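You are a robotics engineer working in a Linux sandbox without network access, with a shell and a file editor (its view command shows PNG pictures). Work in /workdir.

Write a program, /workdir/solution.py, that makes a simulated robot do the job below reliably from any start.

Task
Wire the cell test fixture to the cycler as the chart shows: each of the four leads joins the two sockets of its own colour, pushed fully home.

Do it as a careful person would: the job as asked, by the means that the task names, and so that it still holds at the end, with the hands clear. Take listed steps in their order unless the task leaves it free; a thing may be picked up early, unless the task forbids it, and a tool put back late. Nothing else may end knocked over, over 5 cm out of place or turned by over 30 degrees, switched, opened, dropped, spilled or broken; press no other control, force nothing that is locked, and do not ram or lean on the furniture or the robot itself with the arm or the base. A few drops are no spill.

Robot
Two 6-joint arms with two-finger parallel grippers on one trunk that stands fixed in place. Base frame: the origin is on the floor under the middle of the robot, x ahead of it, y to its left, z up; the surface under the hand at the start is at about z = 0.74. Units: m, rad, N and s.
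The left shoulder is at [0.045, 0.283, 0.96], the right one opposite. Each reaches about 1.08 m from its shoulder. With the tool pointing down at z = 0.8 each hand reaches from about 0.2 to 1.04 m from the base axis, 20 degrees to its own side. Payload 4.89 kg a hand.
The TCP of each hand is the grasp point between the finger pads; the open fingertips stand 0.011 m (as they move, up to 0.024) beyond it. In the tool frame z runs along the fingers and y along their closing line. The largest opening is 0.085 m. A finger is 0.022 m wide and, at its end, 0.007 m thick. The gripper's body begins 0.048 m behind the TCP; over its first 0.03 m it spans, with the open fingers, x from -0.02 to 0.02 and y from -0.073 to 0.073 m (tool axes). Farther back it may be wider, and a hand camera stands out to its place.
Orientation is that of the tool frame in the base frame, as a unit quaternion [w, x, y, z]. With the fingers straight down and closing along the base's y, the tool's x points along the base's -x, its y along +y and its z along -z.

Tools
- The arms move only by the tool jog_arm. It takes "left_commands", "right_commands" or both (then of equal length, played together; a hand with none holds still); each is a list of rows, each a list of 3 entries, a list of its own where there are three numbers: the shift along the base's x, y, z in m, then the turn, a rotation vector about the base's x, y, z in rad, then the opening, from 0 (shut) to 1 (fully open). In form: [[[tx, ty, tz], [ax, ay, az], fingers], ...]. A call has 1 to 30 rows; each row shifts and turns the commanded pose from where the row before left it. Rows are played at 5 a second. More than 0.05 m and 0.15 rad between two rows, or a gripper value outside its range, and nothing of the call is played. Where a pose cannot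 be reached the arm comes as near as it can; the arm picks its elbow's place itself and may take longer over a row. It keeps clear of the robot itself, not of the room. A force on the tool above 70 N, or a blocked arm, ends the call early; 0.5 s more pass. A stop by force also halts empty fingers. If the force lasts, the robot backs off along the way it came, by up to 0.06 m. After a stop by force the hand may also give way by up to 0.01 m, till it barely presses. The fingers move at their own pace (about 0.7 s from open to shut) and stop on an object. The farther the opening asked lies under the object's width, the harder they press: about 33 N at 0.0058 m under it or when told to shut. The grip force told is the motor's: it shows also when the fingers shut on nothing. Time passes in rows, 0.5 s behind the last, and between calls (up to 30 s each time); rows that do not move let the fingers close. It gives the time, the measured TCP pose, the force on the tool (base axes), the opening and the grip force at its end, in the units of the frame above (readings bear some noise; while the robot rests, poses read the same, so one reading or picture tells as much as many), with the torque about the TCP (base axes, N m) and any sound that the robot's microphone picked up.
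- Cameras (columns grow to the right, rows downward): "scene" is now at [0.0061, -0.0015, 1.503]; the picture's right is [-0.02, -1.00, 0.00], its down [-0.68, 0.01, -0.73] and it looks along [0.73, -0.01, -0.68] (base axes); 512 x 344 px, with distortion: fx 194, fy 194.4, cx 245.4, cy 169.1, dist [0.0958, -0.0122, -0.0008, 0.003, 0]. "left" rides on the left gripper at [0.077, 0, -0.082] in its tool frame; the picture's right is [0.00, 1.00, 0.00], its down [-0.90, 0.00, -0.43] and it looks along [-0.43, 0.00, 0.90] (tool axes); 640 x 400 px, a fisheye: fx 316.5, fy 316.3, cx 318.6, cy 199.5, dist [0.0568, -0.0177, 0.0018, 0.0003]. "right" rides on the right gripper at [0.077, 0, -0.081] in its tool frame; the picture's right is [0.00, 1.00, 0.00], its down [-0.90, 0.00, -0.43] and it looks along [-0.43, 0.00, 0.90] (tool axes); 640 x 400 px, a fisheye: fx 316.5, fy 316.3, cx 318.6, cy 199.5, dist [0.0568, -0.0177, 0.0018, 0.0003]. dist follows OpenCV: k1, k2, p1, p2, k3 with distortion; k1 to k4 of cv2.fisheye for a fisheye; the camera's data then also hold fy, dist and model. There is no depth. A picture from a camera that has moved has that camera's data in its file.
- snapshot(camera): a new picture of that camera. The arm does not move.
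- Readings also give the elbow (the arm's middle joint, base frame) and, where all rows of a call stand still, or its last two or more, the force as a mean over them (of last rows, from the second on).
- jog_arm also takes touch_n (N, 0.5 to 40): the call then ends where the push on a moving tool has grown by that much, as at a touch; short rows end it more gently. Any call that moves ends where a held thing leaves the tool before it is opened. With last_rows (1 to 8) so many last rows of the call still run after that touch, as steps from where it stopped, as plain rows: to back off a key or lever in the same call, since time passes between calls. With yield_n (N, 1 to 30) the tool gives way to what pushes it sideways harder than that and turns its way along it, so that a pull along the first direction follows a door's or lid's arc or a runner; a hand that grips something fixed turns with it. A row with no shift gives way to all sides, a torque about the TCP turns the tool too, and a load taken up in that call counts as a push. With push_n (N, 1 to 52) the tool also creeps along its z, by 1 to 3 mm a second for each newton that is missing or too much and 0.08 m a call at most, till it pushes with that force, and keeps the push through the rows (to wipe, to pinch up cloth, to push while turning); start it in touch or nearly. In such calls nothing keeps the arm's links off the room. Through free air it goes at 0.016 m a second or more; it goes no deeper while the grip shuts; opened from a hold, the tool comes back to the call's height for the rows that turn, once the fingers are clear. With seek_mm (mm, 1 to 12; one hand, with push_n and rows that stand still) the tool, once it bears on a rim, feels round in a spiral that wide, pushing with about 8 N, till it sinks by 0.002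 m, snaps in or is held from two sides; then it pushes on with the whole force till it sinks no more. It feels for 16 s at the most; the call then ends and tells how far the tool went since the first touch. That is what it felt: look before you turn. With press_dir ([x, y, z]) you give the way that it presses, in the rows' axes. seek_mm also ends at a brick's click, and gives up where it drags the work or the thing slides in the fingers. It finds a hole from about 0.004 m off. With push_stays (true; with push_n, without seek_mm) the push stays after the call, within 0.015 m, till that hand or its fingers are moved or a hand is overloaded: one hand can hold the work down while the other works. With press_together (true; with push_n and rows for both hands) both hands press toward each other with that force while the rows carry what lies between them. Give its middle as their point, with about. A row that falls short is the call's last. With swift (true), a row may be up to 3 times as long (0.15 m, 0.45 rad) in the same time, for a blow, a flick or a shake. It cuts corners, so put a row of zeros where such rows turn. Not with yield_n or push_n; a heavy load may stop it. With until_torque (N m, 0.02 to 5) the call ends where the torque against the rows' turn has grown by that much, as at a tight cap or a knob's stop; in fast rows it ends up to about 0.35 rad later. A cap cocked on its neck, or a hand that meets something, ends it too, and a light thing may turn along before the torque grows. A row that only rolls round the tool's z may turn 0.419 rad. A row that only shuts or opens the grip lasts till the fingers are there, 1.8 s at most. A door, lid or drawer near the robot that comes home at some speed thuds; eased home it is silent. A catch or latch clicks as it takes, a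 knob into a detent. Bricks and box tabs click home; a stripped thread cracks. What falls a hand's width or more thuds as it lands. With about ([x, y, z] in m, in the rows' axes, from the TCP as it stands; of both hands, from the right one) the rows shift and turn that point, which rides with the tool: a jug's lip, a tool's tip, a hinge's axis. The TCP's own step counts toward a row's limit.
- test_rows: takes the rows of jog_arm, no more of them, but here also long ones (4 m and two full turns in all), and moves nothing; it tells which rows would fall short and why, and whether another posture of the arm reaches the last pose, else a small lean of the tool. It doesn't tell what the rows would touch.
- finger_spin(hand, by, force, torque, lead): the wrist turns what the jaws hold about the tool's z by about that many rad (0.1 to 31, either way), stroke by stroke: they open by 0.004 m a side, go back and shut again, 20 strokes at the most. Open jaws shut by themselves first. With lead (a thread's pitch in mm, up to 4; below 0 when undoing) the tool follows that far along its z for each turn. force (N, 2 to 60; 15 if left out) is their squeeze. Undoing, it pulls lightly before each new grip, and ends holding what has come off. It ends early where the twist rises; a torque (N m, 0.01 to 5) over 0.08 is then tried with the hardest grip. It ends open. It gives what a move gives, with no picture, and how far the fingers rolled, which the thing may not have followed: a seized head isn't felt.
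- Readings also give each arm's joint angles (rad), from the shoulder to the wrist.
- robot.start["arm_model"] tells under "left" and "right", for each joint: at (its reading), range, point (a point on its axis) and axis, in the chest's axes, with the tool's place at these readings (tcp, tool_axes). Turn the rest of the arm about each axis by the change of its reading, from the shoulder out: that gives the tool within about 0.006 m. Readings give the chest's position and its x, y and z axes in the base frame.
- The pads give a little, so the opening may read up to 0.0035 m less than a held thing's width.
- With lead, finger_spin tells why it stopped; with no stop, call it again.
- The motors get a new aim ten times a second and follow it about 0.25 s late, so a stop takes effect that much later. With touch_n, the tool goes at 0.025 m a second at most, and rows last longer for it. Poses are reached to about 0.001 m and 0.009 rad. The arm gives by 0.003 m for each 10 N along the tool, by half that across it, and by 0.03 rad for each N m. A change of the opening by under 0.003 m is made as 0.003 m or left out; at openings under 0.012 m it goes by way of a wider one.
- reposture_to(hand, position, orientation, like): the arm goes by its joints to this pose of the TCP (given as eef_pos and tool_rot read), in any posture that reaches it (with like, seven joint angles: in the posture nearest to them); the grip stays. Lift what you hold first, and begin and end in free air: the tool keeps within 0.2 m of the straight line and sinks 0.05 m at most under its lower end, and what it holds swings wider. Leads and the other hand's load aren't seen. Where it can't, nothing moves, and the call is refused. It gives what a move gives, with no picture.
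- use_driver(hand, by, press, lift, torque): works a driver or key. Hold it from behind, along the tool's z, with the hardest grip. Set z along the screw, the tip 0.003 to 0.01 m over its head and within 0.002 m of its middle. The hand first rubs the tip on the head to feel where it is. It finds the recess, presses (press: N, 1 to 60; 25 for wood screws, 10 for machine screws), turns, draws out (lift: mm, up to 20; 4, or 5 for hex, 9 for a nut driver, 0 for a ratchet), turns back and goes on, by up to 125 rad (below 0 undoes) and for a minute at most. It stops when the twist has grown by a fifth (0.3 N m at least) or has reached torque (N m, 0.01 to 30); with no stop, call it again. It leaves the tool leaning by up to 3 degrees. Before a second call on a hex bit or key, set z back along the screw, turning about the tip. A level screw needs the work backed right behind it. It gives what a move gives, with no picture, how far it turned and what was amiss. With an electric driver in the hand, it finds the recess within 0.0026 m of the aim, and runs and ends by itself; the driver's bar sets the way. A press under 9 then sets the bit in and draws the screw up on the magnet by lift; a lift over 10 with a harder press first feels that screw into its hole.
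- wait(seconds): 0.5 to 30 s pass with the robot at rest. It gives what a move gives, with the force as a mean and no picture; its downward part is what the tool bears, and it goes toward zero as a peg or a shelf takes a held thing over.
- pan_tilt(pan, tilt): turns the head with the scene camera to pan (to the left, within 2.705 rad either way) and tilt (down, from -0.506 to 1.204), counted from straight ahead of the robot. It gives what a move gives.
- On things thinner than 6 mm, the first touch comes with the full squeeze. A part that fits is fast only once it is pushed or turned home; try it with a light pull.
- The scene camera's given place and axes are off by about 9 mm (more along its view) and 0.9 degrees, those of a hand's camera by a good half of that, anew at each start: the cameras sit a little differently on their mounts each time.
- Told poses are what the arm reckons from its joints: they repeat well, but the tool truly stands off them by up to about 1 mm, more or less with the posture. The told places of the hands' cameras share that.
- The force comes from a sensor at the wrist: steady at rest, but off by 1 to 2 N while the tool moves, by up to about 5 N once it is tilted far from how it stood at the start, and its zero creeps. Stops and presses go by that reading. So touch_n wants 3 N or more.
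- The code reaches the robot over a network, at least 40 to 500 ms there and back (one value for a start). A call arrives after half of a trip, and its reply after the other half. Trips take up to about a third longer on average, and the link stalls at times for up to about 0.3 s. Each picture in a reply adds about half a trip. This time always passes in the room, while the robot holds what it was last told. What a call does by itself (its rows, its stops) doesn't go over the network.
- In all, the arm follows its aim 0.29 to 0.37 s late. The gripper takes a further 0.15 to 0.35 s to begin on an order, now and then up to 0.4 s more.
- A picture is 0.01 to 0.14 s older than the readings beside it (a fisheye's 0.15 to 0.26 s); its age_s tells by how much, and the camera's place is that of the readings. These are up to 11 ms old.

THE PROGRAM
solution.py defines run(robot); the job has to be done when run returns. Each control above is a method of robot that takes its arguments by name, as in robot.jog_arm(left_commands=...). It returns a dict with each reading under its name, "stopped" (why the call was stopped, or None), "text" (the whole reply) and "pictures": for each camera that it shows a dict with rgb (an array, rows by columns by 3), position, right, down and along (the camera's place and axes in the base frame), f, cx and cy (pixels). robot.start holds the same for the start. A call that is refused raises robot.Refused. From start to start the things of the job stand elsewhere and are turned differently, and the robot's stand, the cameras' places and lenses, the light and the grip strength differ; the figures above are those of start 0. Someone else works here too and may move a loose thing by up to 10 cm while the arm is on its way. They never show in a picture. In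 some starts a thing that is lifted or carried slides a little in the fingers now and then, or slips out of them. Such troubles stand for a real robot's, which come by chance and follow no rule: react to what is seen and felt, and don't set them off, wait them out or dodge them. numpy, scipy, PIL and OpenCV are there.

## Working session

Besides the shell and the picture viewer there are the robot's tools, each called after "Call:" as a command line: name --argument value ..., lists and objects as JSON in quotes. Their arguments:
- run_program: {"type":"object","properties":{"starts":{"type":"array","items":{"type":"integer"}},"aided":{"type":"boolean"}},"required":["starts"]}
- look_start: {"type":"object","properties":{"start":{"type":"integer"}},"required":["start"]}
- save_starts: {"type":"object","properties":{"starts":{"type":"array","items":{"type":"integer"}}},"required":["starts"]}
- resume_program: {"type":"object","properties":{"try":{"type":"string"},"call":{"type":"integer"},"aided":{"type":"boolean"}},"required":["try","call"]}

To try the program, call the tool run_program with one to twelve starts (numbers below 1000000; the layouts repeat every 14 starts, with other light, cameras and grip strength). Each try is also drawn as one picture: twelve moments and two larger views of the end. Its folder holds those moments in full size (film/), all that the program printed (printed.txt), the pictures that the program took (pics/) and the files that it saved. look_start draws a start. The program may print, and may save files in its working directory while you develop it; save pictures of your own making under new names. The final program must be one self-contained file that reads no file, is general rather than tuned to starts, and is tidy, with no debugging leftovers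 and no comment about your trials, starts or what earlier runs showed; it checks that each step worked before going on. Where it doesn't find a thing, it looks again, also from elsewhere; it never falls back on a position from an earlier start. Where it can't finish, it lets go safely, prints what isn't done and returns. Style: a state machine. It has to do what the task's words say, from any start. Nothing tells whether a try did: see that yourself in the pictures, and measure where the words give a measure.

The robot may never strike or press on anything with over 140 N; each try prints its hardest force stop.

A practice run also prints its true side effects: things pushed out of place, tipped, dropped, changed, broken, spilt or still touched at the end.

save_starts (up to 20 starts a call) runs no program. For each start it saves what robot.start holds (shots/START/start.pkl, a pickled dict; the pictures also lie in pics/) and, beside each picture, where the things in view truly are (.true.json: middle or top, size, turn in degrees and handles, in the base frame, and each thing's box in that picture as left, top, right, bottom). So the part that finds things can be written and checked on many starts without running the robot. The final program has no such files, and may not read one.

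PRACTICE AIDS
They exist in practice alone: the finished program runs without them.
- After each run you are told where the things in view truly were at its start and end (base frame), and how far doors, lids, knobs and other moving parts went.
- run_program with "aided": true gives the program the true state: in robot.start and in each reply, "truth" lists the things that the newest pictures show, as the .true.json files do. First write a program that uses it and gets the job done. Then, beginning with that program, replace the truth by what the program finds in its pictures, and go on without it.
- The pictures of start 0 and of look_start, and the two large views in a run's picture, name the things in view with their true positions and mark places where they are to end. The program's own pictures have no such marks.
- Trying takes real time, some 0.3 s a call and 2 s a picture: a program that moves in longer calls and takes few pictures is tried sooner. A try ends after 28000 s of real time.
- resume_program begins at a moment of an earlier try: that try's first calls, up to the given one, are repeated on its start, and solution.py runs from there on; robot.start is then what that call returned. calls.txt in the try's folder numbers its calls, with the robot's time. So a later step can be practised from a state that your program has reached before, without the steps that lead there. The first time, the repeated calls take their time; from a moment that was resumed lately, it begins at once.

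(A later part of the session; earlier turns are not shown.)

View /workdir/view/a.png

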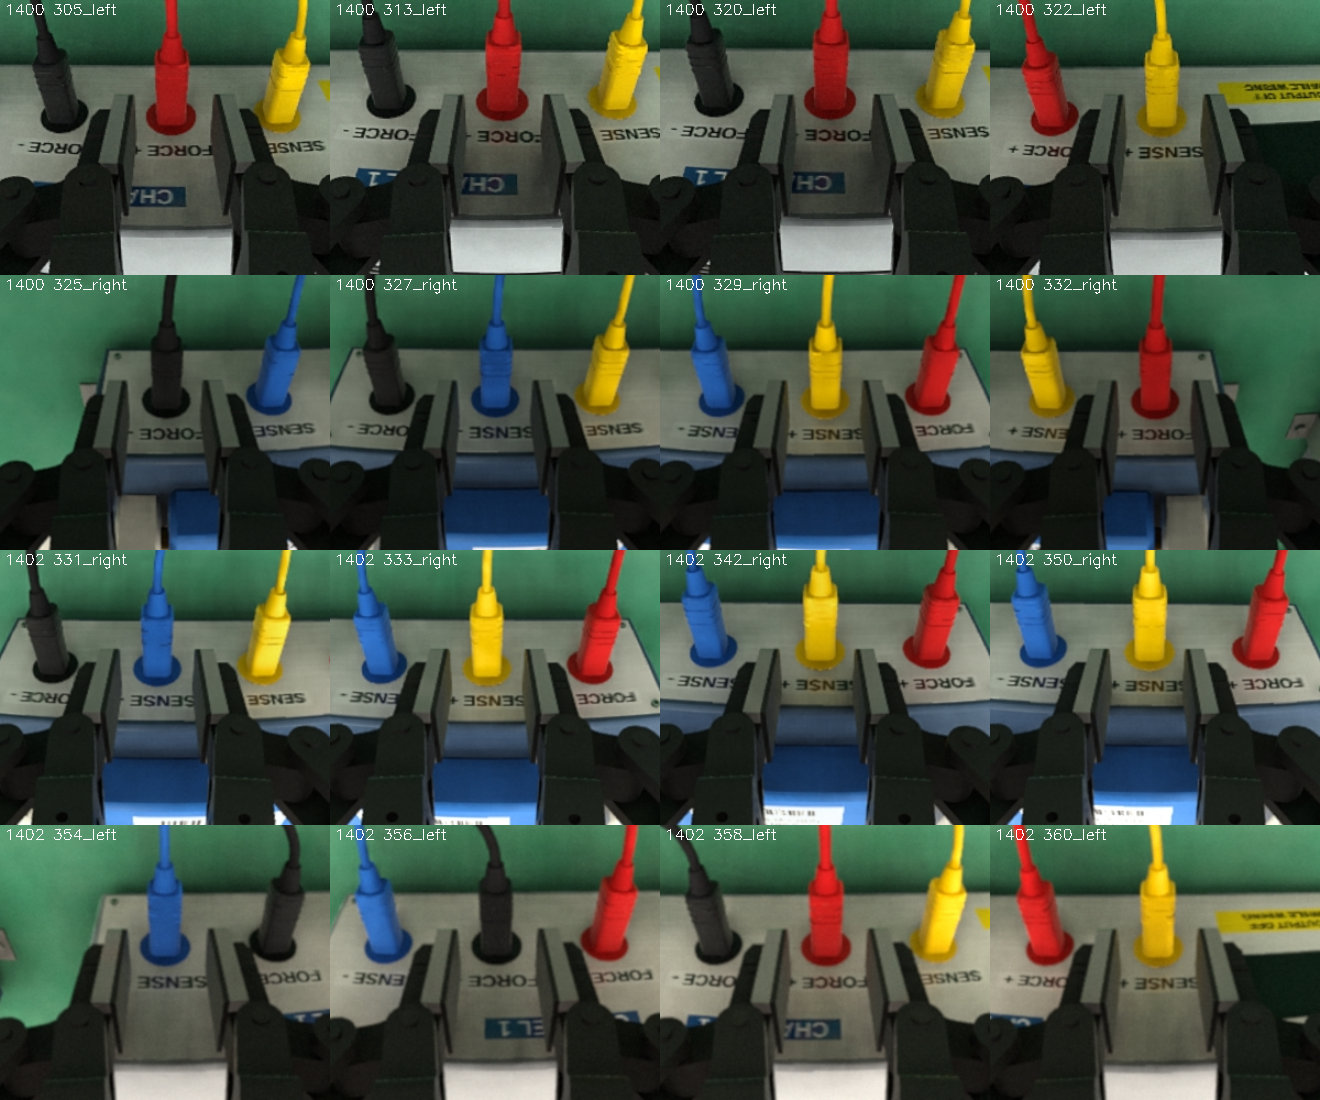

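Call:
run_program --starts '[1407,1408,1409,1410,1411,1412,1413]'

```text
start 1407: the program ran to its end; ended at 800 s after 315 calls; force stops 0; side effects: none; picture: runs/027_start1407/film.png
truly, at the start (base frame, m): blue test lead middle [0.675, 0.255, 0.742]; blue banana plug middle [0.631, 0.081, 0.746], turned 172.0 degrees; blue banana plug middle [0.675, 0.077, 0.746], turned 175.0 degrees; red test lead middle [0.737, 0.225, 0.743]; red banana plug middle [0.732, 0.047, 0.746], turned -175.0 degrees; red banana plug middle [0.776, 0.05, 0.746], turned -175.0 degrees; yellow test lead middle [0.693, -0.407, 0.742]; yellow banana plug middle [0.618, -0.245, 0.746], turned 17.0 degrees; yellow banana plug middle [0.66, -0.232, 0.746], turned 17.0 degrees; black test lead middle [0.751, -0.343, 0.743]; black banana plug middle [0.702, -0.172, 0.746], turned 9.0 degrees; black banana plug middle [0.745, -0.165, 0.746], turned 9.0 degrees
truly, at the end (base frame, m): blue test lead middle [0.671, -0.101, 0.756]; blue banana plug middle [0.832, -0.23, 0.786], turned -90.0 degrees; blue banana plug middle [0.832, 0.03, 0.786], turned -90.0 degrees; red test lead middle [0.671, 0.012, 0.758]; red banana plug middle [0.832, -0.13, 0.786], turned -90.0 degrees; red banana plug middle [0.832, 0.13, 0.786], turned -90.0 degrees; yellow test lead middle [0.685, 0.013, 0.757]; yellow banana plug middle [0.832, 0.18, 0.786], turned -90.0 degrees; black test lead middle [0.688, -0.1, 0.758]; black banana plug middle [0.832, 0.08, 0.786], turned -90.0 degrees; black banana plug middle [0.832, -0.28, 0.786], turned -90.0 degrees
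black plug: it has slid too far in the fingers
red plug: the fingers met something above the bench
red plug: the fingers met something above the bench
red plug: it does not lie free, so it is drawn out by its cord
All four leads are plugged in and pushed home.

start 1408: the program ran to its end; ended at 628 s after 307 calls; force stops 0; side effects: none; picture: runs/027_start1408/film.png
truly, at the start (base frame, m): blue test lead middle [0.562, 0.328, 0.712]; blue banana plug middle [0.611, 0.168, 0.746], turned -159.0 degrees; blue banana plug middle [0.652, 0.184, 0.746], turned -157.0 degrees; red test lead middle [0.779, 0.309, 0.743]; red banana plug middle [0.74, 0.146, 0.746], turned 157.0 degrees; red banana plug middle [0.78, 0.129, 0.746], turned 157.0 degrees; yellow test lead middle [0.629, -0.164, 0.742]; yellow banana plug middle [0.606, 0.014, 0.746], turned 0.0 degrees; yellow banana plug middle [0.65, 0.014, 0.746], turned 0.0 degrees; black test lead middle [0.797, -0.264, 0.743]; black banana plug middle [0.76, -0.09, 0.746], turned 5.0 degrees; black banana plug middle [0.804, -0.086, 0.746], turned 5.0 degrees
truly, at the end (base frame, m): blue test lead middle [0.677, 0.073, 0.755]; blue banana plug middle [0.832, -0.08, 0.786], turned -90.0 degrees; blue banana plug middle [0.832, 0.18, 0.786], turned -90.0 degrees; red test lead middle [0.691, 0.156, 0.756]; red banana plug middle [0.832, 0.28, 0.786], turned -90.0 degrees; red banana plug middle [0.832, 0.02, 0.786], turned -90.0 degrees; yellow test lead middle [0.686, 0.136, 0.757]; yellow banana plug middle [0.832, 0.33, 0.786], turned -90.0 degrees; yellow banana plug middle [0.832, -0.03, 0.786], turned -90.0 degrees; black test lead middle [0.71, 0.05, 0.762]; black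 banana plug middle [0.832, -0.13, 0.786], turned -90.0 degrees; black banana plug middle [0.832, 0.23, 0.786], turned -90.0 degrees
All four leads are plugged in and pushed home.

start 1409: the program ran to its end; ended at 712 s after 337 calls; force stops 0; side effects: none; picture: runs/027_start1409/film.png
truly, at the start (base frame, m): blue test lead middle [0.61, 0.328, 0.71]; blue banana plug middle [0.684, 0.178, 0.746], turned -147.0 degrees; blue banana plug middle [0.721, 0.203, 0.746], turned -144.0 degrees; red test lead middle [0.85, 0.224, 0.743]; red banana plug middle [0.836, 0.062, 0.746], turned 158.0 degrees; red banana plug middle [0.877, 0.046, 0.746], turned 158.0 degrees; yellow test lead middle [0.684, -0.232, 0.742]; yellow banana plug middle [0.655, -0.055, 0.746], turned 2.0 degrees; yellow banana plug middle [0.699, -0.054, 0.746], turned 2.0 degrees; black test lead middle [0.833, -0.211, 0.743]; black banana plug middle [0.801, -0.048, 0.746], turned 22.0 degrees; black banana plug middle [0.841, -0.031, 0.746], turned 22.0 degrees
truly, at the end (base frame, m): blue test lead middle [0.729, 0.023, 0.756]; blue banana plug middle [0.882, -0.13, 0.786], turned -90.0 degrees; blue banana plug middle [0.882, 0.13, 0.786], turned -90.0 degrees; red test lead middle [0.745, 0.11, 0.756]; red banana plug middle [0.882, 0.23, 0.786], turned -90.0 degrees; red banana plug middle [0.882, -0.03, 0.786], turned -90.0 degrees; yellow test lead middle [0.751, 0.111, 0.764]; yellow banana plug middle [0.882, 0.28, 0.786], turned -90.0 degrees; yellow banana plug middle [0.882, -0.08, 0.786], turned -90.0 degrees; black test lead middle [0.758, -0.003, 0.76]; black banana plug middle [0.882, -0.18, 0.786], turned -90.0 degrees; black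 banana plug middle [0.882, 0.18, 0.786], turned -89.0 degrees
red plug: it has slid too far in the fingers
black plug: the carry ended early
All four leads are plugged in and pushed home.

start 1410: the program ran to its end; ended at 652 s after 329 calls; force stops 0; side effects: none; picture: runs/027_start1410/film.png
truly, at the start (base frame, m): blue test lead middle [0.584, 0.3, 0.74]; blue banana plug middle [0.615, 0.124, 0.746], turned -163.0 degrees; blue banana plug middle [0.657, 0.137, 0.746], turned -163.0 degrees; red test lead middle [0.712, 0.216, 0.743]; red banana plug middle [0.653, 0.045, 0.746], turned 177.0 degrees; red banana plug middle [0.697, 0.043, 0.746], turned 177.0 degrees; yellow test lead middle [0.583, -0.346, 0.739]; yellow banana plug middle [0.615, -0.17, 0.746], turned -17.0 degrees; yellow banana plug middle [0.657, -0.184, 0.746], turned -17.0 degrees; black test lead middle [0.753, -0.209, 0.743]; black banana plug middle [0.702, -0.047, 0.746], turned 25.0 degrees; black banana plug middle [0.742, -0.028, 0.746], turned 25.0 degrees
truly, at the end (base frame, m): blue test lead middle [0.693, -0.039, 0.762]; blue banana plug middle [0.832, 0.08, 0.786], turned -90.0 degrees; red test lead middle [0.696, 0.031, 0.774]; red banana plug middle [0.832, -0.08, 0.786], turned -90.0 degrees; red banana plug middle [0.832, 0.18, 0.786], turned -90.0 degrees; yellow test lead middle [0.686, 0.045, 0.757]; yellow banana plug middle [0.832, 0.23, 0.786], turned -90.0 degrees; yellow banana plug middle [0.832, -0.13, 0.786], turned -90.0 degrees; black test lead middle [0.691, -0.055, 0.758]; black banana plug middle [0.832, 0.13, 0.786], turned -90.0 degrees
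blue plug: the fingers met something above the bench
blue plug: it does not lie free, so it is drawn out by its cord
blue plug: it does not lie free, so it is drawn out by its cord
blue plug: it does not lie free, so it is drawn out by its cord
blue plug: the carry ended early
All four leads are plugged in and pushed home.

start 1411: the program ran to its end; ended at 584 s after 283 calls; force stops 0; side effects: none; picture: runs/027_start1411/film.png
truly, at the start (base frame, m): blue test lead middle [0.726, 0.195, 0.742]; blue banana plug middle [0.678, 0.022, 0.746], turned 172.0 degrees; blue banana plug middle [0.722, 0.017, 0.746], turned 174.0 degrees; red test lead middle [0.763, 0.194, 0.744]; red banana plug middle [0.782, 0.018, 0.746], turned -170.0 degrees; red banana plug middle [0.825, 0.026, 0.746], turned -166.0 degrees; yellow test lead middle [0.684, -0.301, 0.742]; yellow banana plug middle [0.658, -0.124, 0.746], turned 1.0 degrees; yellow banana plug middle [0.702, -0.123, 0.746], turned 1.0 degrees; black test lead middle [0.868, -0.331, 0.743]; black banana plug middle [0.799, -0.167, 0.746], turned 16.0 degrees; black banana plug middle [0.841, -0.155, 0.746], turned 16.0 degrees
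truly, at the end (base frame, m): blue test lead middle [0.727, -0.077, 0.758]; blue banana plug middle [0.882, 0.03, 0.786], turned -90.0 degrees; red test lead middle [0.721, 0.008, 0.756]; red banana plug middle [0.882, -0.13, 0.786], turned -90.0 degrees; red banana plug middle [0.882, 0.13, 0.786], turned -90.0 degrees; yellow test lead middle [0.735, -0.012, 0.759]; yellow banana plug middle [0.882, 0.18, 0.786], turned -90.0 degrees; black test lead middle [0.754, -0.101, 0.763]; black banana plug middle [0.882, -0.28, 0.786], turned -90.0 degrees; black banana plug middle [0.882, 0.08, 0.786], turned -90.0 degrees
All four leads are plugged in and pushed home.

start 1412: the program ran to its end; ended at 602 s after 296 calls; force stops 0; side effects: none; picture: runs/027_start1412/film.png
truly, at the start (base frame, m): blue test lead middle [0.72, 0.227, 0.742]; blue banana plug middle [0.68, 0.053, 0.746], turned 174.0 degrees; blue banana plug middle [0.723, 0.049, 0.746], turned 174.0 degrees; red test lead middle [0.856, 0.294, 0.743]; red banana plug middle [0.81, 0.135, 0.746], turned 151.0 degrees; red banana plug middle [0.848, 0.113, 0.746], turned 151.0 degrees; yellow test lead middle [0.684, -0.275, 0.742]; yellow banana plug middle [0.682, -0.097, 0.746], turned -5.0 degrees; yellow banana plug middle [0.726, -0.101, 0.746], turned -5.0 degrees; black test lead middle [0.752, -0.363, 0.743]; black banana plug middle [0.693, -0.195, 0.747], turned 11.0 degrees; black banana plug middle [0.739, -0.185, 0.746], turned 11.0 degrees
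truly, at the end (base frame, m): blue test lead middle [0.723, -0.035, 0.757]; blue banana plug middle [0.882, 0.08, 0.786], turned -90.0 degrees; red test lead middle [0.735, 0.058, 0.757]; red banana plug middle [0.882, 0.18, 0.786], turned -90.0 degrees; red banana plug middle [0.882, -0.08, 0.786], turned -90.0 degrees; yellow test lead middle [0.739, 0.021, 0.758]; yellow banana plug middle [0.882, 0.23, 0.786], turned -90.0 degrees; yellow banana plug middle [0.882, -0.13, 0.786], turned -90.0 degrees; black test lead middle [0.74, -0.028, 0.76]; black banana plug middle [0.882, 0.13, 0.786], turned -90.0 degrees
All four leads are plugged in and pushed home.

start 1413: the program ran to its end; ended at 729 s after 317 calls; force stops 0; side effects: none; picture: runs/027_start1413/film.png
truly, at the start (base frame, m): blue test lead middle [0.588, 0.284, 0.741]; blue banana plug middle [0.608, 0.107, 0.746], turned -167.0 degrees; blue banana plug middle [0.65, 0.117, 0.746], turned -167.0 degrees; red test lead middle [0.758, 0.192, 0.743]; red banana plug middle [0.674, 0.034, 0.746], turned 159.0 degrees; red banana plug middle [0.715, 0.019, 0.746], turned 159.0 degrees; yellow test lead middle [0.648, -0.332, 0.742]; yellow banana plug middle [0.603, -0.159, 0.746], turned 8.0 degrees; yellow banana plug middle [0.646, -0.153, 0.746], turned 5.0 degrees; black test lead middle [0.677, -0.308, 0.744]; black banana plug middle [0.757, -0.149, 0.746], turned -33.0 degrees; black banana plug middle [0.794, -0.173, 0.746], turned -33.0 degrees
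truly, at the end (base frame, m): blue test lead middle [0.781, 0.015, 0.789]; blue banana plug middle [0.832, -0.18, 0.786], turned -90.0 degrees; blue banana plug middle [0.832, 0.08, 0.786], turned -90.0 degrees; red test lead middle [0.687, 0.05, 0.758]; red banana plug middle [0.832, 0.18, 0.786], turned -90.0 degrees; red banana plug middle [0.832, -0.08, 0.786], turned -90.0 degrees; yellow test lead middle [0.716, 0.074, 0.762]; yellow banana plug middle [0.832, 0.23, 0.786], turned -90.0 degrees; yellow banana plug middle [0.832, -0.13, 0.786], turned -90.0 degrees; black test lead middle [0.685, -0.049, 0.761]; black banana plug middle [0.832, 0.13, 0.786], turned -90.0 degrees
black plug: the fingers met something above the bench
black plug: it does not lie free, so it is drawn out by its cord
black plug: another cord is in its way
All four leads are plugged in and pushed home.
```

```bash
cd /workdir
cat > dev/lastpics.py <<'EOF'
import sys,glob,cv2,numpy as np
rows=[]
for run in sys.argv[1:]:
    fs=sorted(glob.glob(f'runs/{run}/pics/*_right.png'))[-4:]
    ims=[]
    for f in fs:
        im=cv2.imread(f)[130:330,140:500]
        cv2.putText(im,run[-4:]+' '+f.split('/')[-1][:-4],(4,14),0,0.5,(255,255,255),1); ims.append(im)
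    rows+= [np.hstack(ims)]
cv2.imwrite('view/a.png',np.vstack(rows))
EOF
python3 dev/lastpics.py 027_start1407 027_start1410 027_start1411 027_start1412 027_start1413
```

```text
(no output)
```

View /workdir/view/a.png

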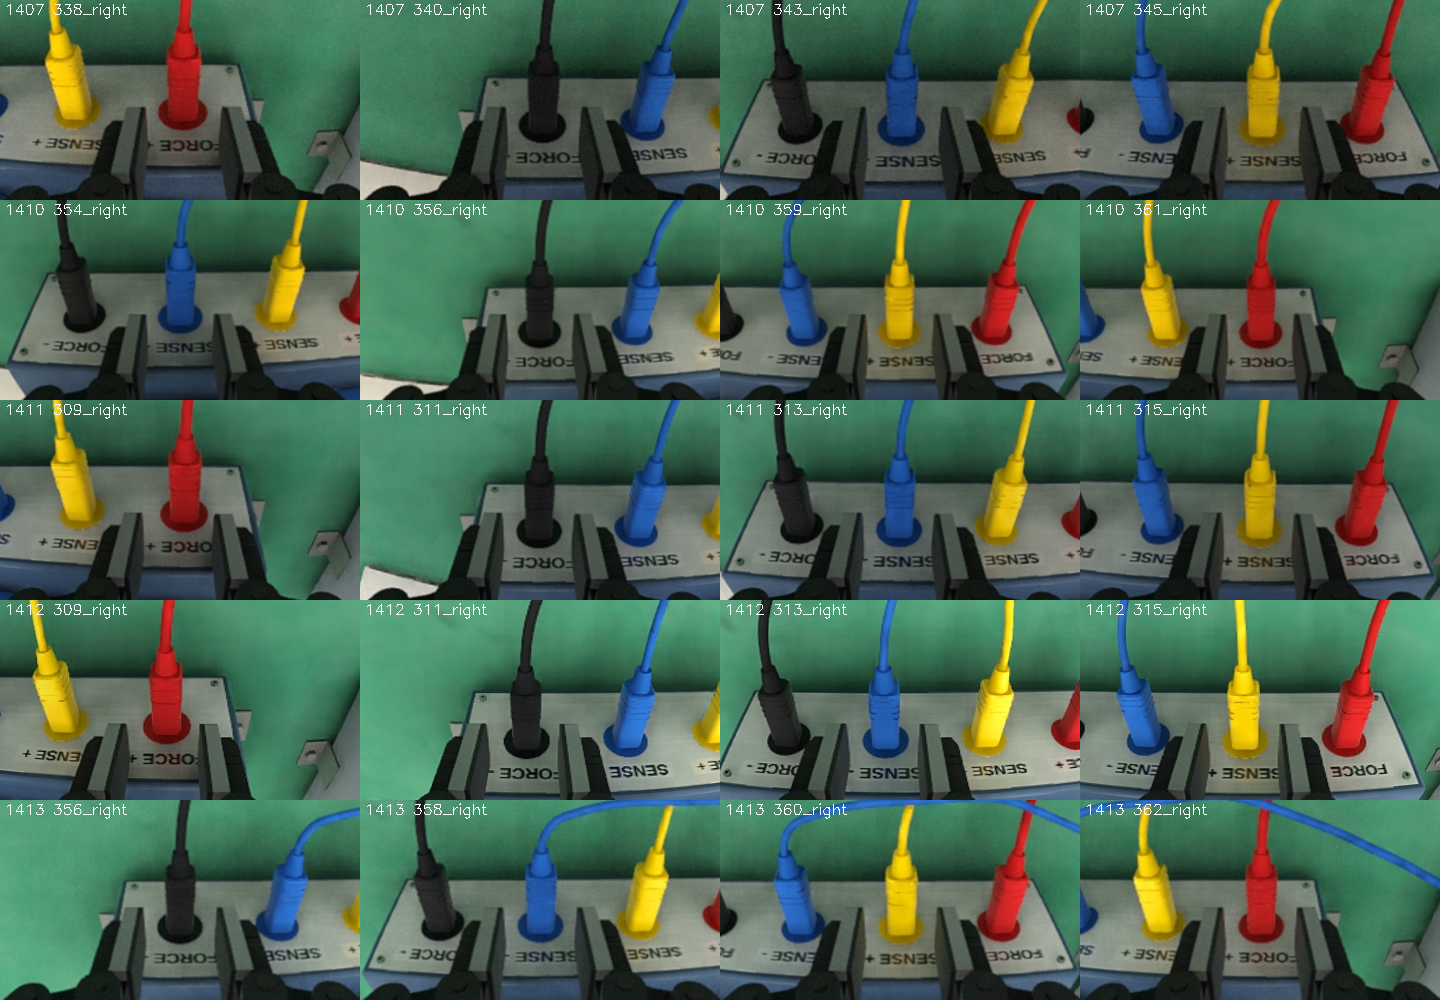

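View /workdir/runs/027_start1413/film.png

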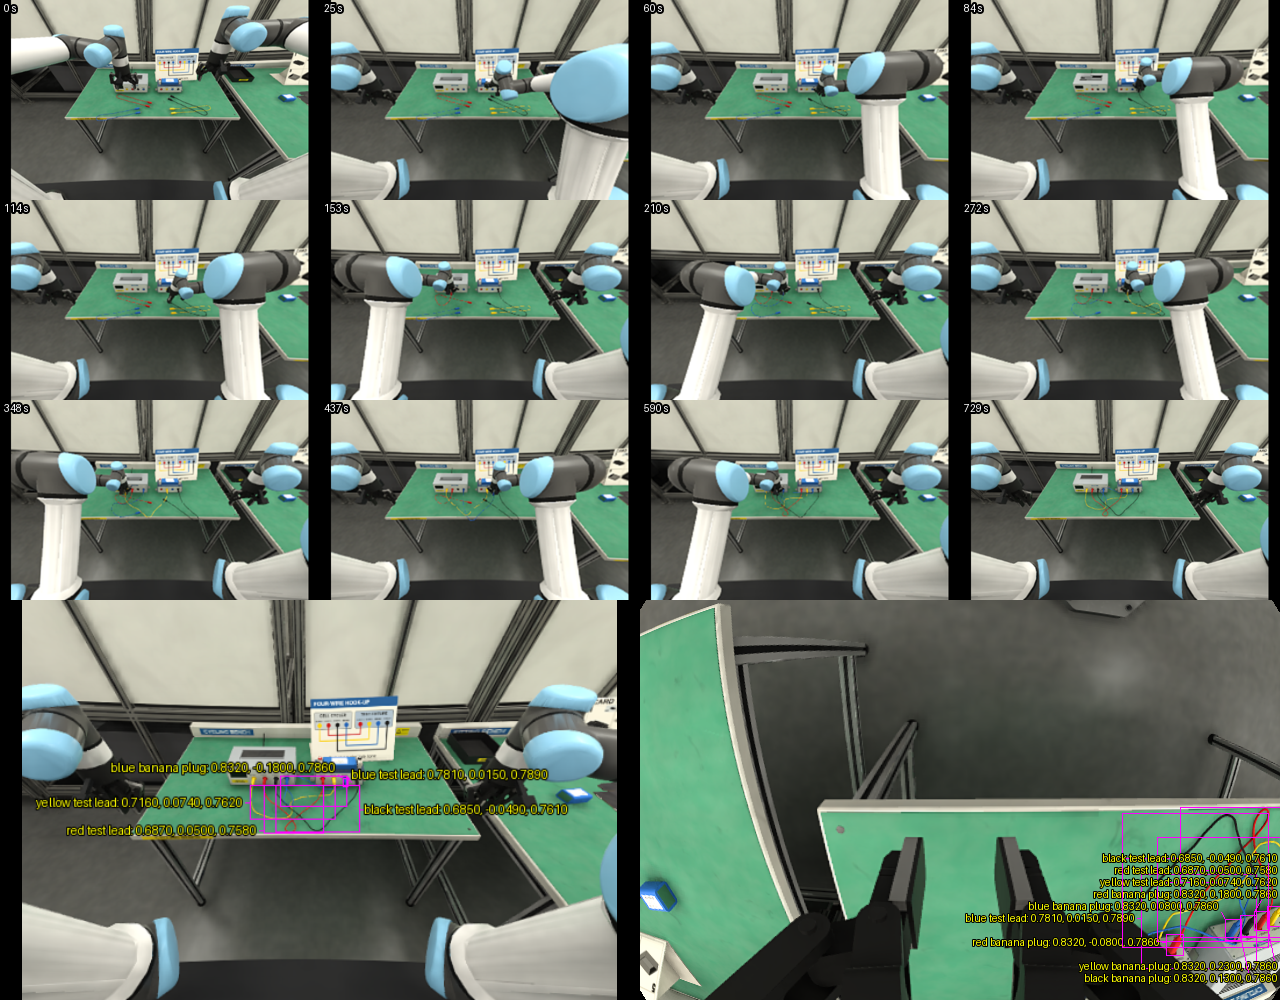

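Call:
run_program --starts '[48317,90210,133742,271828,314159,420001,555557,618033,707106,866025,918273,999331]'

```text
start 48317: the program ran to its end; ended at 915 s after 392 calls; force stops 0; side effects: none; picture: runs/028_start48317/film.png
truly, at the start (base frame, m): blue test lead middle [0.602, 0.258, 0.702]; blue banana plug middle [0.675, 0.114, 0.746], turned -146.0 degrees; blue banana plug middle [0.714, 0.139, 0.746], turned -148.0 degrees; red test lead middle [0.677, 0.232, 0.744]; red banana plug middle [0.736, 0.063, 0.746], turned -148.0 degrees; red banana plug middle [0.776, 0.083, 0.746], turned -154.0 degrees; yellow test lead middle [0.699, -0.271, 0.742]; yellow banana plug middle [0.649, -0.098, 0.746], turned 6.0 degrees; yellow banana plug middle [0.693, -0.095, 0.746], turned 7.0 degrees; black test lead middle [0.682, -0.286, 0.744]; black banana plug middle [0.752, -0.123, 0.747], turned -31.0 degrees; black banana plug middle [0.792, -0.146, 0.746], turned -25.0 degrees
truly, at the end (base frame, m): blue test lead middle [0.737, 0.017, 0.759]; blue banana plug middle [0.882, 0.13, 0.786], turned -90.0 degrees; red test lead middle [0.721, 0.096, 0.756]; red banana plug middle [0.882, -0.03, 0.786], turned -90.0 degrees; red banana plug middle [0.882, 0.23, 0.786], turned -90.0 degrees; yellow test lead middle [0.741, 0.089, 0.759]; yellow banana plug middle [0.882, 0.28, 0.786], turned -90.0 degrees; black test lead middle [0.812, -0.046, 0.78]; black banana plug middle [0.882, 0.18, 0.786], turned -90.0 degrees
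black plug: the carry ended early
black plug: it does not lie free, so it is drawn out by its cord
blue plug: it has slid too far in the fingers
All four leads are plugged in and pushed home.

start 90210: the program ran to its end; ended at 744 s after 296 calls; force stops 0; side effects: none; picture: runs/028_start90210/film.png
truly, at the start (base frame, m): blue test lead middle [0.562, 0.328, 0.712]; blue banana plug middle [0.611, 0.168, 0.746], turned -159.0 degrees; blue banana plug middle [0.652, 0.184, 0.746], turned -157.0 degrees; red test lead middle [0.779, 0.309, 0.743]; red banana plug middle [0.74, 0.146, 0.746], turned 157.0 degrees; red banana plug middle [0.78, 0.129, 0.746], turned 157.0 degrees; yellow test lead middle [0.629, -0.164, 0.742]; yellow banana plug middle [0.606, 0.014, 0.746], turned 0.0 degrees; yellow banana plug middle [0.65, 0.014, 0.746], turned 0.0 degrees; black test lead middle [0.797, -0.264, 0.743]; black banana plug middle [0.76, -0.09, 0.746], turned 5.0 degrees; black banana plug middle [0.804, -0.086, 0.746], turned 5.0 degrees
truly, at the end (base frame, m): blue test lead middle [0.678, 0.072, 0.754]; blue banana plug middle [0.832, -0.08, 0.786], turned -90.0 degrees; blue banana plug middle [0.832, 0.18, 0.786], turned -90.0 degrees; red test lead middle [0.692, 0.157, 0.756]; red banana plug middle [0.832, 0.28, 0.786], turned -90.0 degrees; red banana plug middle [0.832, 0.02, 0.786], turned -90.0 degrees; yellow test lead middle [0.686, 0.136, 0.757]; yellow banana plug middle [0.832, 0.33, 0.786], turned -90.0 degrees; yellow banana plug middle [0.832, -0.03, 0.786], turned -90.0 degrees; black test lead middle [0.71, 0.05, 0.762]; black banana plug middle [0.832, -0.13, 0.786], turned -90.0 degrees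; black banana plug middle [0.832, 0.23, 0.786], turned -90.0 degrees
All four leads are plugged in and pushed home.

start 133742: the program ran to its end; ended at 622 s after 308 calls; force stops 0; side effects: none; picture: runs/028_start133742/film.png
truly, at the start (base frame, m): blue test lead middle [0.63, 0.27, 0.742]; blue banana plug middle [0.605, 0.093, 0.746], turned 179.0 degrees; blue banana plug middle [0.649, 0.093, 0.746], turned 179.0 degrees; red test lead middle [0.769, 0.241, 0.743]; red banana plug middle [0.695, 0.091, 0.746], turned 143.0 degrees; red banana plug middle [0.73, 0.065, 0.746], turned 143.0 degrees; yellow test lead middle [0.676, -0.219, 0.742]; yellow banana plug middle [0.622, -0.047, 0.746], turned 10.0 degrees; yellow banana plug middle [0.666, -0.042, 0.746], turned 9.0 degrees; black test lead middle [0.707, -0.249, 0.745]; black banana plug middle [0.72, -0.069, 0.746], turned -9.0 degrees; black banana plug middle [0.76, -0.082, 0.746], turned -15.0 degrees
truly, at the end (base frame, m): blue test lead middle [0.671, -0.047, 0.755]; blue banana plug middle [0.832, -0.18, 0.786], turned -90.0 degrees; blue banana plug middle [0.832, 0.08, 0.786], turned -90.0 degrees; red test lead middle [0.671, 0.045, 0.757]; red banana plug middle [0.832, -0.08, 0.786], turned -90.0 degrees; red banana plug middle [0.832, 0.18, 0.786], turned -90.0 degrees; yellow test lead middle [0.686, 0.045, 0.759]; yellow banana plug middle [0.832, 0.23, 0.786], turned -90.0 degrees; yellow banana plug middle [0.832, -0.13, 0.786], turned -90.0 degrees; black test lead middle [0.685, -0.05, 0.761]; black banana plug middle [0.832, 0.13, 0.786], turned -90.0 degrees; black banana plug middle [0.832, -0.23, 0.786], turned -90.0 degrees
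black plug: the fingers met something above the bench
black plug: it does not lie free, so it is drawn out by its cord
All four leads are plugged in and pushed home.

start 271828: the program ran to its end; ended at 756 s after 309 calls; force stops 0; side effects: none; picture: runs/028_start271828/film.png
truly, at the start (base frame, m): blue test lead middle [0.7, 0.153, 0.742]; blue banana plug middle [0.626, -0.013, 0.746], turned 163.0 degrees; blue banana plug middle [0.672, -0.018, 0.746], turned 175.0 degrees; red test lead middle [0.762, 0.201, 0.744]; red banana plug middle [0.714, 0.031, 0.746], turned 165.0 degrees; red banana plug middle [0.756, 0.022, 0.746], turned 173.0 degrees; yellow test lead middle [0.61, -0.324, 0.742]; yellow banana plug middle [0.604, -0.145, 0.746], turned -5.0 degrees; yellow banana plug middle [0.648, -0.149, 0.746], turned -5.0 degrees; black test lead middle [0.801, -0.413, 0.743]; black banana plug middle [0.763, -0.256, 0.746], turned 31.0 degrees; black banana plug middle [0.801, -0.234, 0.746], turned 31.0 degrees
truly, at the end (base frame, m): blue test lead middle [0.676, -0.087, 0.756]; blue banana plug middle [0.832, -0.23, 0.786], turned -90.0 degrees; blue banana plug middle [0.832, 0.03, 0.786], turned -90.0 degrees; red test lead middle [0.671, 0.005, 0.755]; red banana plug middle [0.832, -0.13, 0.786], turned -90.0 degrees; red banana plug middle [0.832, 0.13, 0.786], turned -90.0 degrees; yellow test lead middle [0.688, -0.015, 0.758]; yellow banana plug middle [0.832, 0.18, 0.786], turned -90.0 degrees; yellow banana plug middle [0.832, -0.18, 0.786], turned -90.0 degrees; black test lead middle [0.712, -0.104, 0.763]; black banana plug middle [0.832, -0.28, 0.786], turned -90.0 degrees; black banana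 plug middle [0.832, 0.08, 0.786], turned -90.0 degrees
black plug: it does not lie free, so it is drawn out by its cord
All four leads are plugged in and pushed home.

start 314159: the program ran to its end; ended at 661 s after 313 calls; force stops 0; side effects: none; picture: runs/028_start314159/film.png
truly, at the start (base frame, m): blue test lead middle [0.588, 0.284, 0.741]; blue banana plug middle [0.608, 0.107, 0.746], turned -167.0 degrees; blue banana plug middle [0.65, 0.117, 0.746], turned -167.0 degrees; red test lead middle [0.758, 0.192, 0.743]; red banana plug middle [0.674, 0.034, 0.746], turned 159.0 degrees; red banana plug middle [0.715, 0.019, 0.746], turned 159.0 degrees; yellow test lead middle [0.648, -0.332, 0.742]; yellow banana plug middle [0.603, -0.159, 0.746], turned 8.0 degrees; yellow banana plug middle [0.646, -0.153, 0.746], turned 5.0 degrees; black test lead middle [0.677, -0.308, 0.744]; black banana plug middle [0.757, -0.149, 0.746], turned -33.0 degrees; black banana plug middle [0.794, -0.173, 0.746], turned -33.0 degrees
truly, at the end (base frame, m): blue test lead middle [0.673, -0.035, 0.756]; blue banana plug middle [0.832, -0.18, 0.786], turned -90.0 degrees; blue banana plug middle [0.832, 0.08, 0.786], turned -90.0 degrees; red test lead middle [0.69, 0.053, 0.758]; red banana plug middle [0.832, 0.18, 0.786], turned -90.0 degrees; red banana plug middle [0.832, -0.08, 0.786], turned -90.0 degrees; yellow test lead middle [0.69, 0.044, 0.756]; yellow banana plug middle [0.832, 0.23, 0.786], turned -90.0 degrees; yellow banana plug middle [0.832, -0.13, 0.786], turned -90.0 degrees; black test lead middle [0.686, -0.051, 0.759]; black banana plug middle [0.832, 0.13, 0.786], turned -90.0 degrees; black banana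 plug middle [0.832, -0.23, 0.786], turned -90.0 degrees
All four leads are plugged in and pushed home.

start 420001: the program ran to its end; ended at 739 s after 348 calls; force stops 0; side effects: none; picture: runs/028_start420001/film.png
truly, at the start (base frame, m): blue test lead middle [0.733, 0.239, 0.742]; blue banana plug middle [0.623, 0.098, 0.746], turned 149.0 degrees; blue banana plug middle [0.66, 0.076, 0.746], turned 149.0 degrees; red test lead middle [0.693, 0.345, 0.744]; red banana plug middle [0.763, 0.181, 0.747], turned -149.0 degrees; red banana plug middle [0.802, 0.203, 0.747], turned -151.0 degrees; yellow test lead middle [0.589, -0.209, 0.741]; yellow banana plug middle [0.607, -0.031, 0.746], turned -13.0 degrees; yellow banana plug middle [0.65, -0.04, 0.746], turned -13.0 degrees; black test lead middle [0.779, -0.24, 0.743]; black banana plug middle [0.711, -0.089, 0.746], turned 37.0 degrees; black banana plug middle [0.746, -0.063, 0.746], turned 37.0 degrees
truly, at the end (base frame, m): blue test lead middle [0.679, 0.023, 0.753]; blue banana plug middle [0.832, -0.13, 0.786], turned -90.0 degrees; blue banana plug middle [0.832, 0.13, 0.786], turned -90.0 degrees; red test lead middle [0.67, 0.106, 0.758]; red banana plug middle [0.832, -0.03, 0.786], turned -90.0 degrees; red banana plug middle [0.832, 0.23, 0.786], turned -90.0 degrees; yellow test lead middle [0.686, 0.088, 0.759]; yellow banana plug middle [0.832, 0.28, 0.786], turned -90.0 degrees; yellow banana plug middle [0.832, -0.08, 0.786], turned -90.0 degrees; black test lead middle [0.697, -0.001, 0.762]; black banana plug middle [0.832, 0.18, 0.786], turned -90.0 degrees
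red plug: it does not lie free, so it is drawn out by its cord
red plug: the carry ended early
red plug: the carry ended early
red plug: the pin missed the hole
red plug: it has slid too far in the fingers
All four leads are plugged in and pushed home.

start 555557: the program ran to its end; ended at 830 s after 334 calls; force stops 0; side effects: none; picture: runs/028_start555557/film.png
truly, at the start (base frame, m): blue test lead middle [0.61, 0.328, 0.71]; blue banana plug middle [0.684, 0.178, 0.746], turned -147.0 degrees; blue banana plug middle [0.721, 0.203, 0.746], turned -144.0 degrees; red test lead middle [0.85, 0.224, 0.743]; red banana plug middle [0.836, 0.062, 0.746], turned 158.0 degrees; red banana plug middle [0.877, 0.046, 0.746], turned 158.0 degrees; yellow test lead middle [0.684, -0.232, 0.742]; yellow banana plug middle [0.655, -0.055, 0.746], turned 2.0 degrees; yellow banana plug middle [0.699, -0.054, 0.746], turned 2.0 degrees; black test lead middle [0.833, -0.211, 0.743]; black banana plug middle [0.801, -0.048, 0.746], turned 22.0 degrees; black banana plug middle [0.841, -0.031, 0.746], turned 22.0 degrees
truly, at the end (base frame, m): blue test lead middle [0.721, 0.012, 0.755]; blue banana plug middle [0.882, -0.13, 0.786], turned -90.0 degrees; blue banana plug middle [0.882, 0.13, 0.786], turned -90.0 degrees; red test lead middle [0.742, 0.104, 0.757]; red banana plug middle [0.882, 0.23, 0.786], turned -90.0 degrees; red banana plug middle [0.882, -0.03, 0.786], turned -90.0 degrees; yellow test lead middle [0.738, 0.096, 0.757]; yellow banana plug middle [0.882, 0.28, 0.786], turned -90.0 degrees; yellow banana plug middle [0.882, -0.08, 0.786], turned -90.0 degrees; black test lead middle [0.763, -0.002, 0.763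]; black banana plug middle [0.882, -0.18, 0.786], turned -90.0 degrees; black banana plug middle [0.882, 0.18, 0.786], turned -90.0 degrees
black plug: the carry ended early
black plug: the carry ended early
black plug: it does not lie free, so it is drawn out by its cord
black plug: it does not lie free, so it is drawn out by its cord
All four leads are plugged in and pushed home.

start 618033: the program ran to its end; ended at 637 s after 296 calls; force stops 0; side effects: none; picture: runs/028_start618033/film.png
truly, at the start (base frame, m): blue test lead middle [0.602, 0.258, 0.702]; blue banana plug middle [0.675, 0.114, 0.746], turned -146.0 degrees; blue banana plug middle [0.714, 0.139, 0.746], turned -148.0 degrees; red test lead middle [0.677, 0.232, 0.744]; red banana plug middle [0.736, 0.063, 0.746], turned -148.0 degrees; red banana plug middle [0.776, 0.083, 0.746], turned -154.0 degrees; yellow test lead middle [0.699, -0.271, 0.742]; yellow banana plug middle [0.649, -0.098, 0.746], turned 6.0 degrees; yellow banana plug middle [0.693, -0.095, 0.746], turned 7.0 degrees; black test lead middle [0.682, -0.286, 0.744]; black banana plug middle [0.752, -0.123, 0.747], turned -31.0 degrees; black banana plug middle [0.792, -0.146, 0.746], turned -25.0 degrees
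truly, at the end (base frame, m): blue test lead middle [0.734, 0.021, 0.761]; blue banana plug middle [0.882, 0.13, 0.786], turned -90.0 degrees; blue banana plug middle [0.882, -0.13, 0.786], turned -90.0 degrees; red test lead middle [0.721, 0.098, 0.756]; red banana plug middle [0.882, -0.03, 0.786], turned -90.0 degrees; red banana plug middle [0.882, 0.23, 0.786], turned -90.0 degrees; yellow test lead middle [0.749, 0.08, 0.762]; yellow banana plug middle [0.882, 0.28, 0.786], turned -90.0 degrees; yellow banana plug middle [0.882, -0.08, 0.786], turned -90.0 degrees; black test lead middle [0.735, 0.0, 0.761]; black banana plug middle [0.882, 0.18, 0.786], turned -90.0 degrees; black banana plug middle [0.882, -0.18, 0.786], turned -90.0 degrees
black plug: the carry ended early
black plug: it does not lie free, so it is drawn out by its cord
All four leads are plugged in and pushed home.

start 707106: the program ran to its end; ended at 601 s after 301 calls; force stops 0; side effects: none; picture: runs/028_start707106/film.png
truly, at the start (base frame, m): blue test lead middle [0.562, 0.328, 0.712]; blue banana plug middle [0.611, 0.168, 0.746], turned -159.0 degrees; blue banana plug middle [0.652, 0.184, 0.746], turned -157.0 degrees; red test lead middle [0.779, 0.309, 0.743]; red banana plug middle [0.74, 0.146, 0.746], turned 157.0 degrees; red banana plug middle [0.78, 0.129, 0.746], turned 157.0 degrees; yellow test lead middle [0.629, -0.164, 0.742]; yellow banana plug middle [0.606, 0.014, 0.746], turned 0.0 degrees; yellow banana plug middle [0.65, 0.014, 0.746], turned 0.0 degrees; black test lead middle [0.797, -0.264, 0.743]; black banana plug middle [0.76, -0.09, 0.746], turned 5.0 degrees; black banana plug middle [0.804, -0.086, 0.746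], turned 5.0 degrees
truly, at the end (base frame, m): blue test lead middle [0.681, 0.056, 0.756]; blue banana plug middle [0.832, -0.08, 0.786], turned -90.0 degrees; blue banana plug middle [0.832, 0.18, 0.786], turned -90.0 degrees; red test lead middle [0.673, 0.144, 0.756]; red banana plug middle [0.832, 0.02, 0.786], turned -90.0 degrees; red banana plug middle [0.832, 0.28, 0.786], turned -90.0 degrees; yellow test lead middle [0.688, 0.134, 0.758]; yellow banana plug middle [0.832, 0.33, 0.786], turned -90.0 degrees; yellow banana plug middle [0.832, -0.03, 0.786], turned -90.0 degrees; black test lead middle [0.71, 0.05, 0.763]; black banana plug middle [0.832, -0.13, 0.786], turned -90.0 degrees; black banana plug middle [0.832, 0.23, 0.786], turned -90.0 degrees
All four leads are plugged in and pushed home.

start 866025: the program ran to its end; ended at 607 s after 302 calls; force stops 0; side effects: none; picture: runs/028_start866025/film.png
truly, at the start (base frame, m): blue test lead middle [0.588, 0.284, 0.741]; blue banana plug middle [0.608, 0.107, 0.746], turned -167.0 degrees; blue banana plug middle [0.65, 0.117, 0.746], turned -167.0 degrees; red test lead middle [0.758, 0.192, 0.743]; red banana plug middle [0.674, 0.034, 0.746], turned 159.0 degrees; red banana plug middle [0.715, 0.019, 0.746], turned 159.0 degrees; yellow test lead middle [0.648, -0.332, 0.742]; yellow banana plug middle [0.603, -0.159, 0.746], turned 8.0 degrees; yellow banana plug middle [0.646, -0.153, 0.746], turned 5.0 degrees; black test lead middle [0.677, -0.308, 0.744]; black banana plug middle [0.757, -0.149, 0.746], turned -33.0 degrees; black banana plug middle [0.794, -0.173, 0.746], turned -33.0 degrees
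truly, at the end (base frame, m): blue test lead middle [0.671, -0.039, 0.757]; blue banana plug middle [0.832, 0.08, 0.786], turned -90.0 degrees; red test lead middle [0.687, 0.051, 0.76]; red banana plug middle [0.832, 0.18, 0.786], turned -90.0 degrees; red banana plug middle [0.832, -0.08, 0.786], turned -90.0 degrees; yellow test lead middle [0.69, 0.06, 0.759]; yellow banana plug middle [0.832, 0.23, 0.786], turned -90.0 degrees; yellow banana plug middle [0.832, -0.13, 0.786], turned -90.0 degrees; black test lead middle [0.687, -0.052, 0.758]; black banana plug middle [0.832, 0.13, 0.786], turned -90.0 degrees
All four leads are plugged in and pushed home.

start 918273: the program ran to its end; ended at 637 s after 312 calls; force stops 0; side effects: none; picture: runs/028_start918273/film.png
truly, at the start (base frame, m): blue test lead middle [0.588, 0.284, 0.741]; blue banana plug middle [0.608, 0.107, 0.746], turned -167.0 degrees; blue banana plug middle [0.65, 0.117, 0.746], turned -167.0 degrees; red test lead middle [0.758, 0.192, 0.743]; red banana plug middle [0.674, 0.034, 0.746], turned 159.0 degrees; red banana plug middle [0.715, 0.019, 0.746], turned 159.0 degrees; yellow test lead middle [0.648, -0.332, 0.742]; yellow banana plug middle [0.603, -0.159, 0.746], turned 8.0 degrees; yellow banana plug middle [0.646, -0.153, 0.746], turned 5.0 degrees; black test lead middle [0.677, -0.308, 0.744]; black banana plug middle [0.757, -0.149, 0.746], turned -33.0 degrees; black banana plug middle [0.794, -0.173, 0.746], turned -33.0 degrees
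truly, at the end (base frame, m): blue test lead middle [0.67, -0.042, 0.757]; blue banana plug middle [0.832, -0.18, 0.786], turned -90.0 degrees; blue banana plug middle [0.832, 0.08, 0.786], turned -90.0 degrees; red test lead middle [0.671, 0.057, 0.756]; red banana plug middle [0.832, -0.08, 0.786], turned -90.0 degrees; red banana plug middle [0.832, 0.18, 0.786], turned -90.0 degrees; yellow test lead middle [0.689, 0.05, 0.759]; yellow banana plug middle [0.832, 0.23, 0.786], turned -90.0 degrees; yellow banana plug middle [0.832, -0.13, 0.786], turned -90.0 degrees; black test lead middle [0.686, -0.05, 0.761]; black banana plug middle [0.832, 0.13, 0.786], turned -90.0 degrees; black banana plug middle [0.832, -0.23, 0.786], turned -90.0 degrees
black plug: the carry ended early
black plug: it does not lie free, so it is drawn out by its cord
All four leads are plugged in and pushed home.

start 999331: the program ran to its end; ended at 601 s after 278 calls; force stops 0; side effects: none; picture: runs/028_start999331/film.png
truly, at the start (base frame, m): blue test lead middle [0.726, 0.195, 0.742]; blue banana plug middle [0.678, 0.022, 0.746], turned 172.0 degrees; blue banana plug middle [0.722, 0.017, 0.746], turned 174.0 degrees; red test lead middle [0.763, 0.194, 0.744]; red banana plug middle [0.782, 0.018, 0.746], turned -170.0 degrees; red banana plug middle [0.825, 0.026, 0.746], turned -166.0 degrees; yellow test lead middle [0.684, -0.301, 0.742]; yellow banana plug middle [0.658, -0.124, 0.746], turned 1.0 degrees; yellow banana plug middle [0.702, -0.123, 0.746], turned 1.0 degrees; black test lead middle [0.868, -0.331, 0.743]; black banana plug middle [0.799, -0.167, 0.746], turned 16.0 degrees; black banana plug middle [0.841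, -0.155, 0.746], turned 16.0 degrees
truly, at the end (base frame, m): blue test lead middle [0.727, -0.078, 0.758]; blue banana plug middle [0.882, 0.03, 0.786], turned -90.0 degrees; red test lead middle [0.721, 0.008, 0.756]; red banana plug middle [0.882, -0.13, 0.786], turned -90.0 degrees; red banana plug middle [0.882, 0.13, 0.786], turned -90.0 degrees; yellow test lead middle [0.735, -0.012, 0.759]; yellow banana plug middle [0.882, 0.18, 0.786], turned -90.0 degrees; yellow banana plug middle [0.882, -0.18, 0.786], turned -90.0 degrees; black test lead middle [0.754, -0.101, 0.763]; black banana plug middle [0.882, -0.28, 0.786], turned -90.0 degrees; black banana plug middle [0.882, 0.08, 0.786], turned -90.0 degrees
All four leads are plugged in and pushed home.
```

```bash
cd /workdir
python3 dev/lastpics.py 028_start48317 028_start420001 028_start866025 028_start999331
cmp solution.py dev/sol_v026.py && cmp solution.py runs/028_start48317/solution.py && echo same; grep -nE "open\(|truth|pickle|import " solution.py; grep -n "#" solution.py; cat runs/02[678]_*/printed.txt | sed 's/^[a-z]* plug: //' | sort | uniq -c | sort -rn; for d in runs/02[678]_*; do [ $(grep -c "plug:" $d/printed.txt) -gt 0 ] && echo $d; done | wc -l; grep -l "slid too far" runs/02[678]_*/printed.txt; head -5 runs/028_start48317/calls.txt; cat runs/02[678]_*/calls.txt | grep -ciE "thud|leaves|left the"
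```

```text
same
2:import collections
3:import itertools
5:import cv2
6:import numpy as np
7:from scipy.optimize import least_squares
8:from scipy.spatial.transform import Rotation
16:# A banana plug, along its axis from its middle (m): strain relief, square body, pin.
20:# A panel holds a level row of four coloured discs, each round a hole.
23:# An envelope that holds either housing, from the middle of its socket row and from the bench.
46:# ---------------------------------------------------------------- pictures
127:# ---------------------------------------------------------------- sockets
248:# ---------------------------------------------------------------- plugs on the bench
420:# ---------------------------------------------------------------- the plug in the fingers
614:        # Distance and pitch are hard to tell apart from behind, so small changes in them are not trusted.
657:# ---------------------------------------------------------------- the arms
663:# The hand with its fingers ajar, as slices in tool axes: (z, x from, x to, half width in y).
688:        # The camera's told place and the arm's reading differ by a steady shift; pictures follow the reading.
771:# ---------------------------------------------------------------- planning
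951:# ---------------------------------------------------------------- the job
987:    # -- helpers
1113:    # -- states
     26 All four leads are plugged in and pushed home.
     16 it does not lie free, so it is drawn out by its cord
     12 the carry ended early
      5 the fingers met something above the bench
      4 it has slid too far in the fingers
      2 it does not go deeper
      2 another cord is in its way
      1 the pin missed the hole
15
runs/027_start1407/printed.txt
runs/027_start1409/printed.txt
runs/028_start420001/printed.txt
runs/028_start48317/printed.txt
1 2.7 s jog_arm
2 4.9 s jog_arm
3 5.2 s snapshot
4 7.4 s jog_arm
5 7.7 s snapshot
0
```

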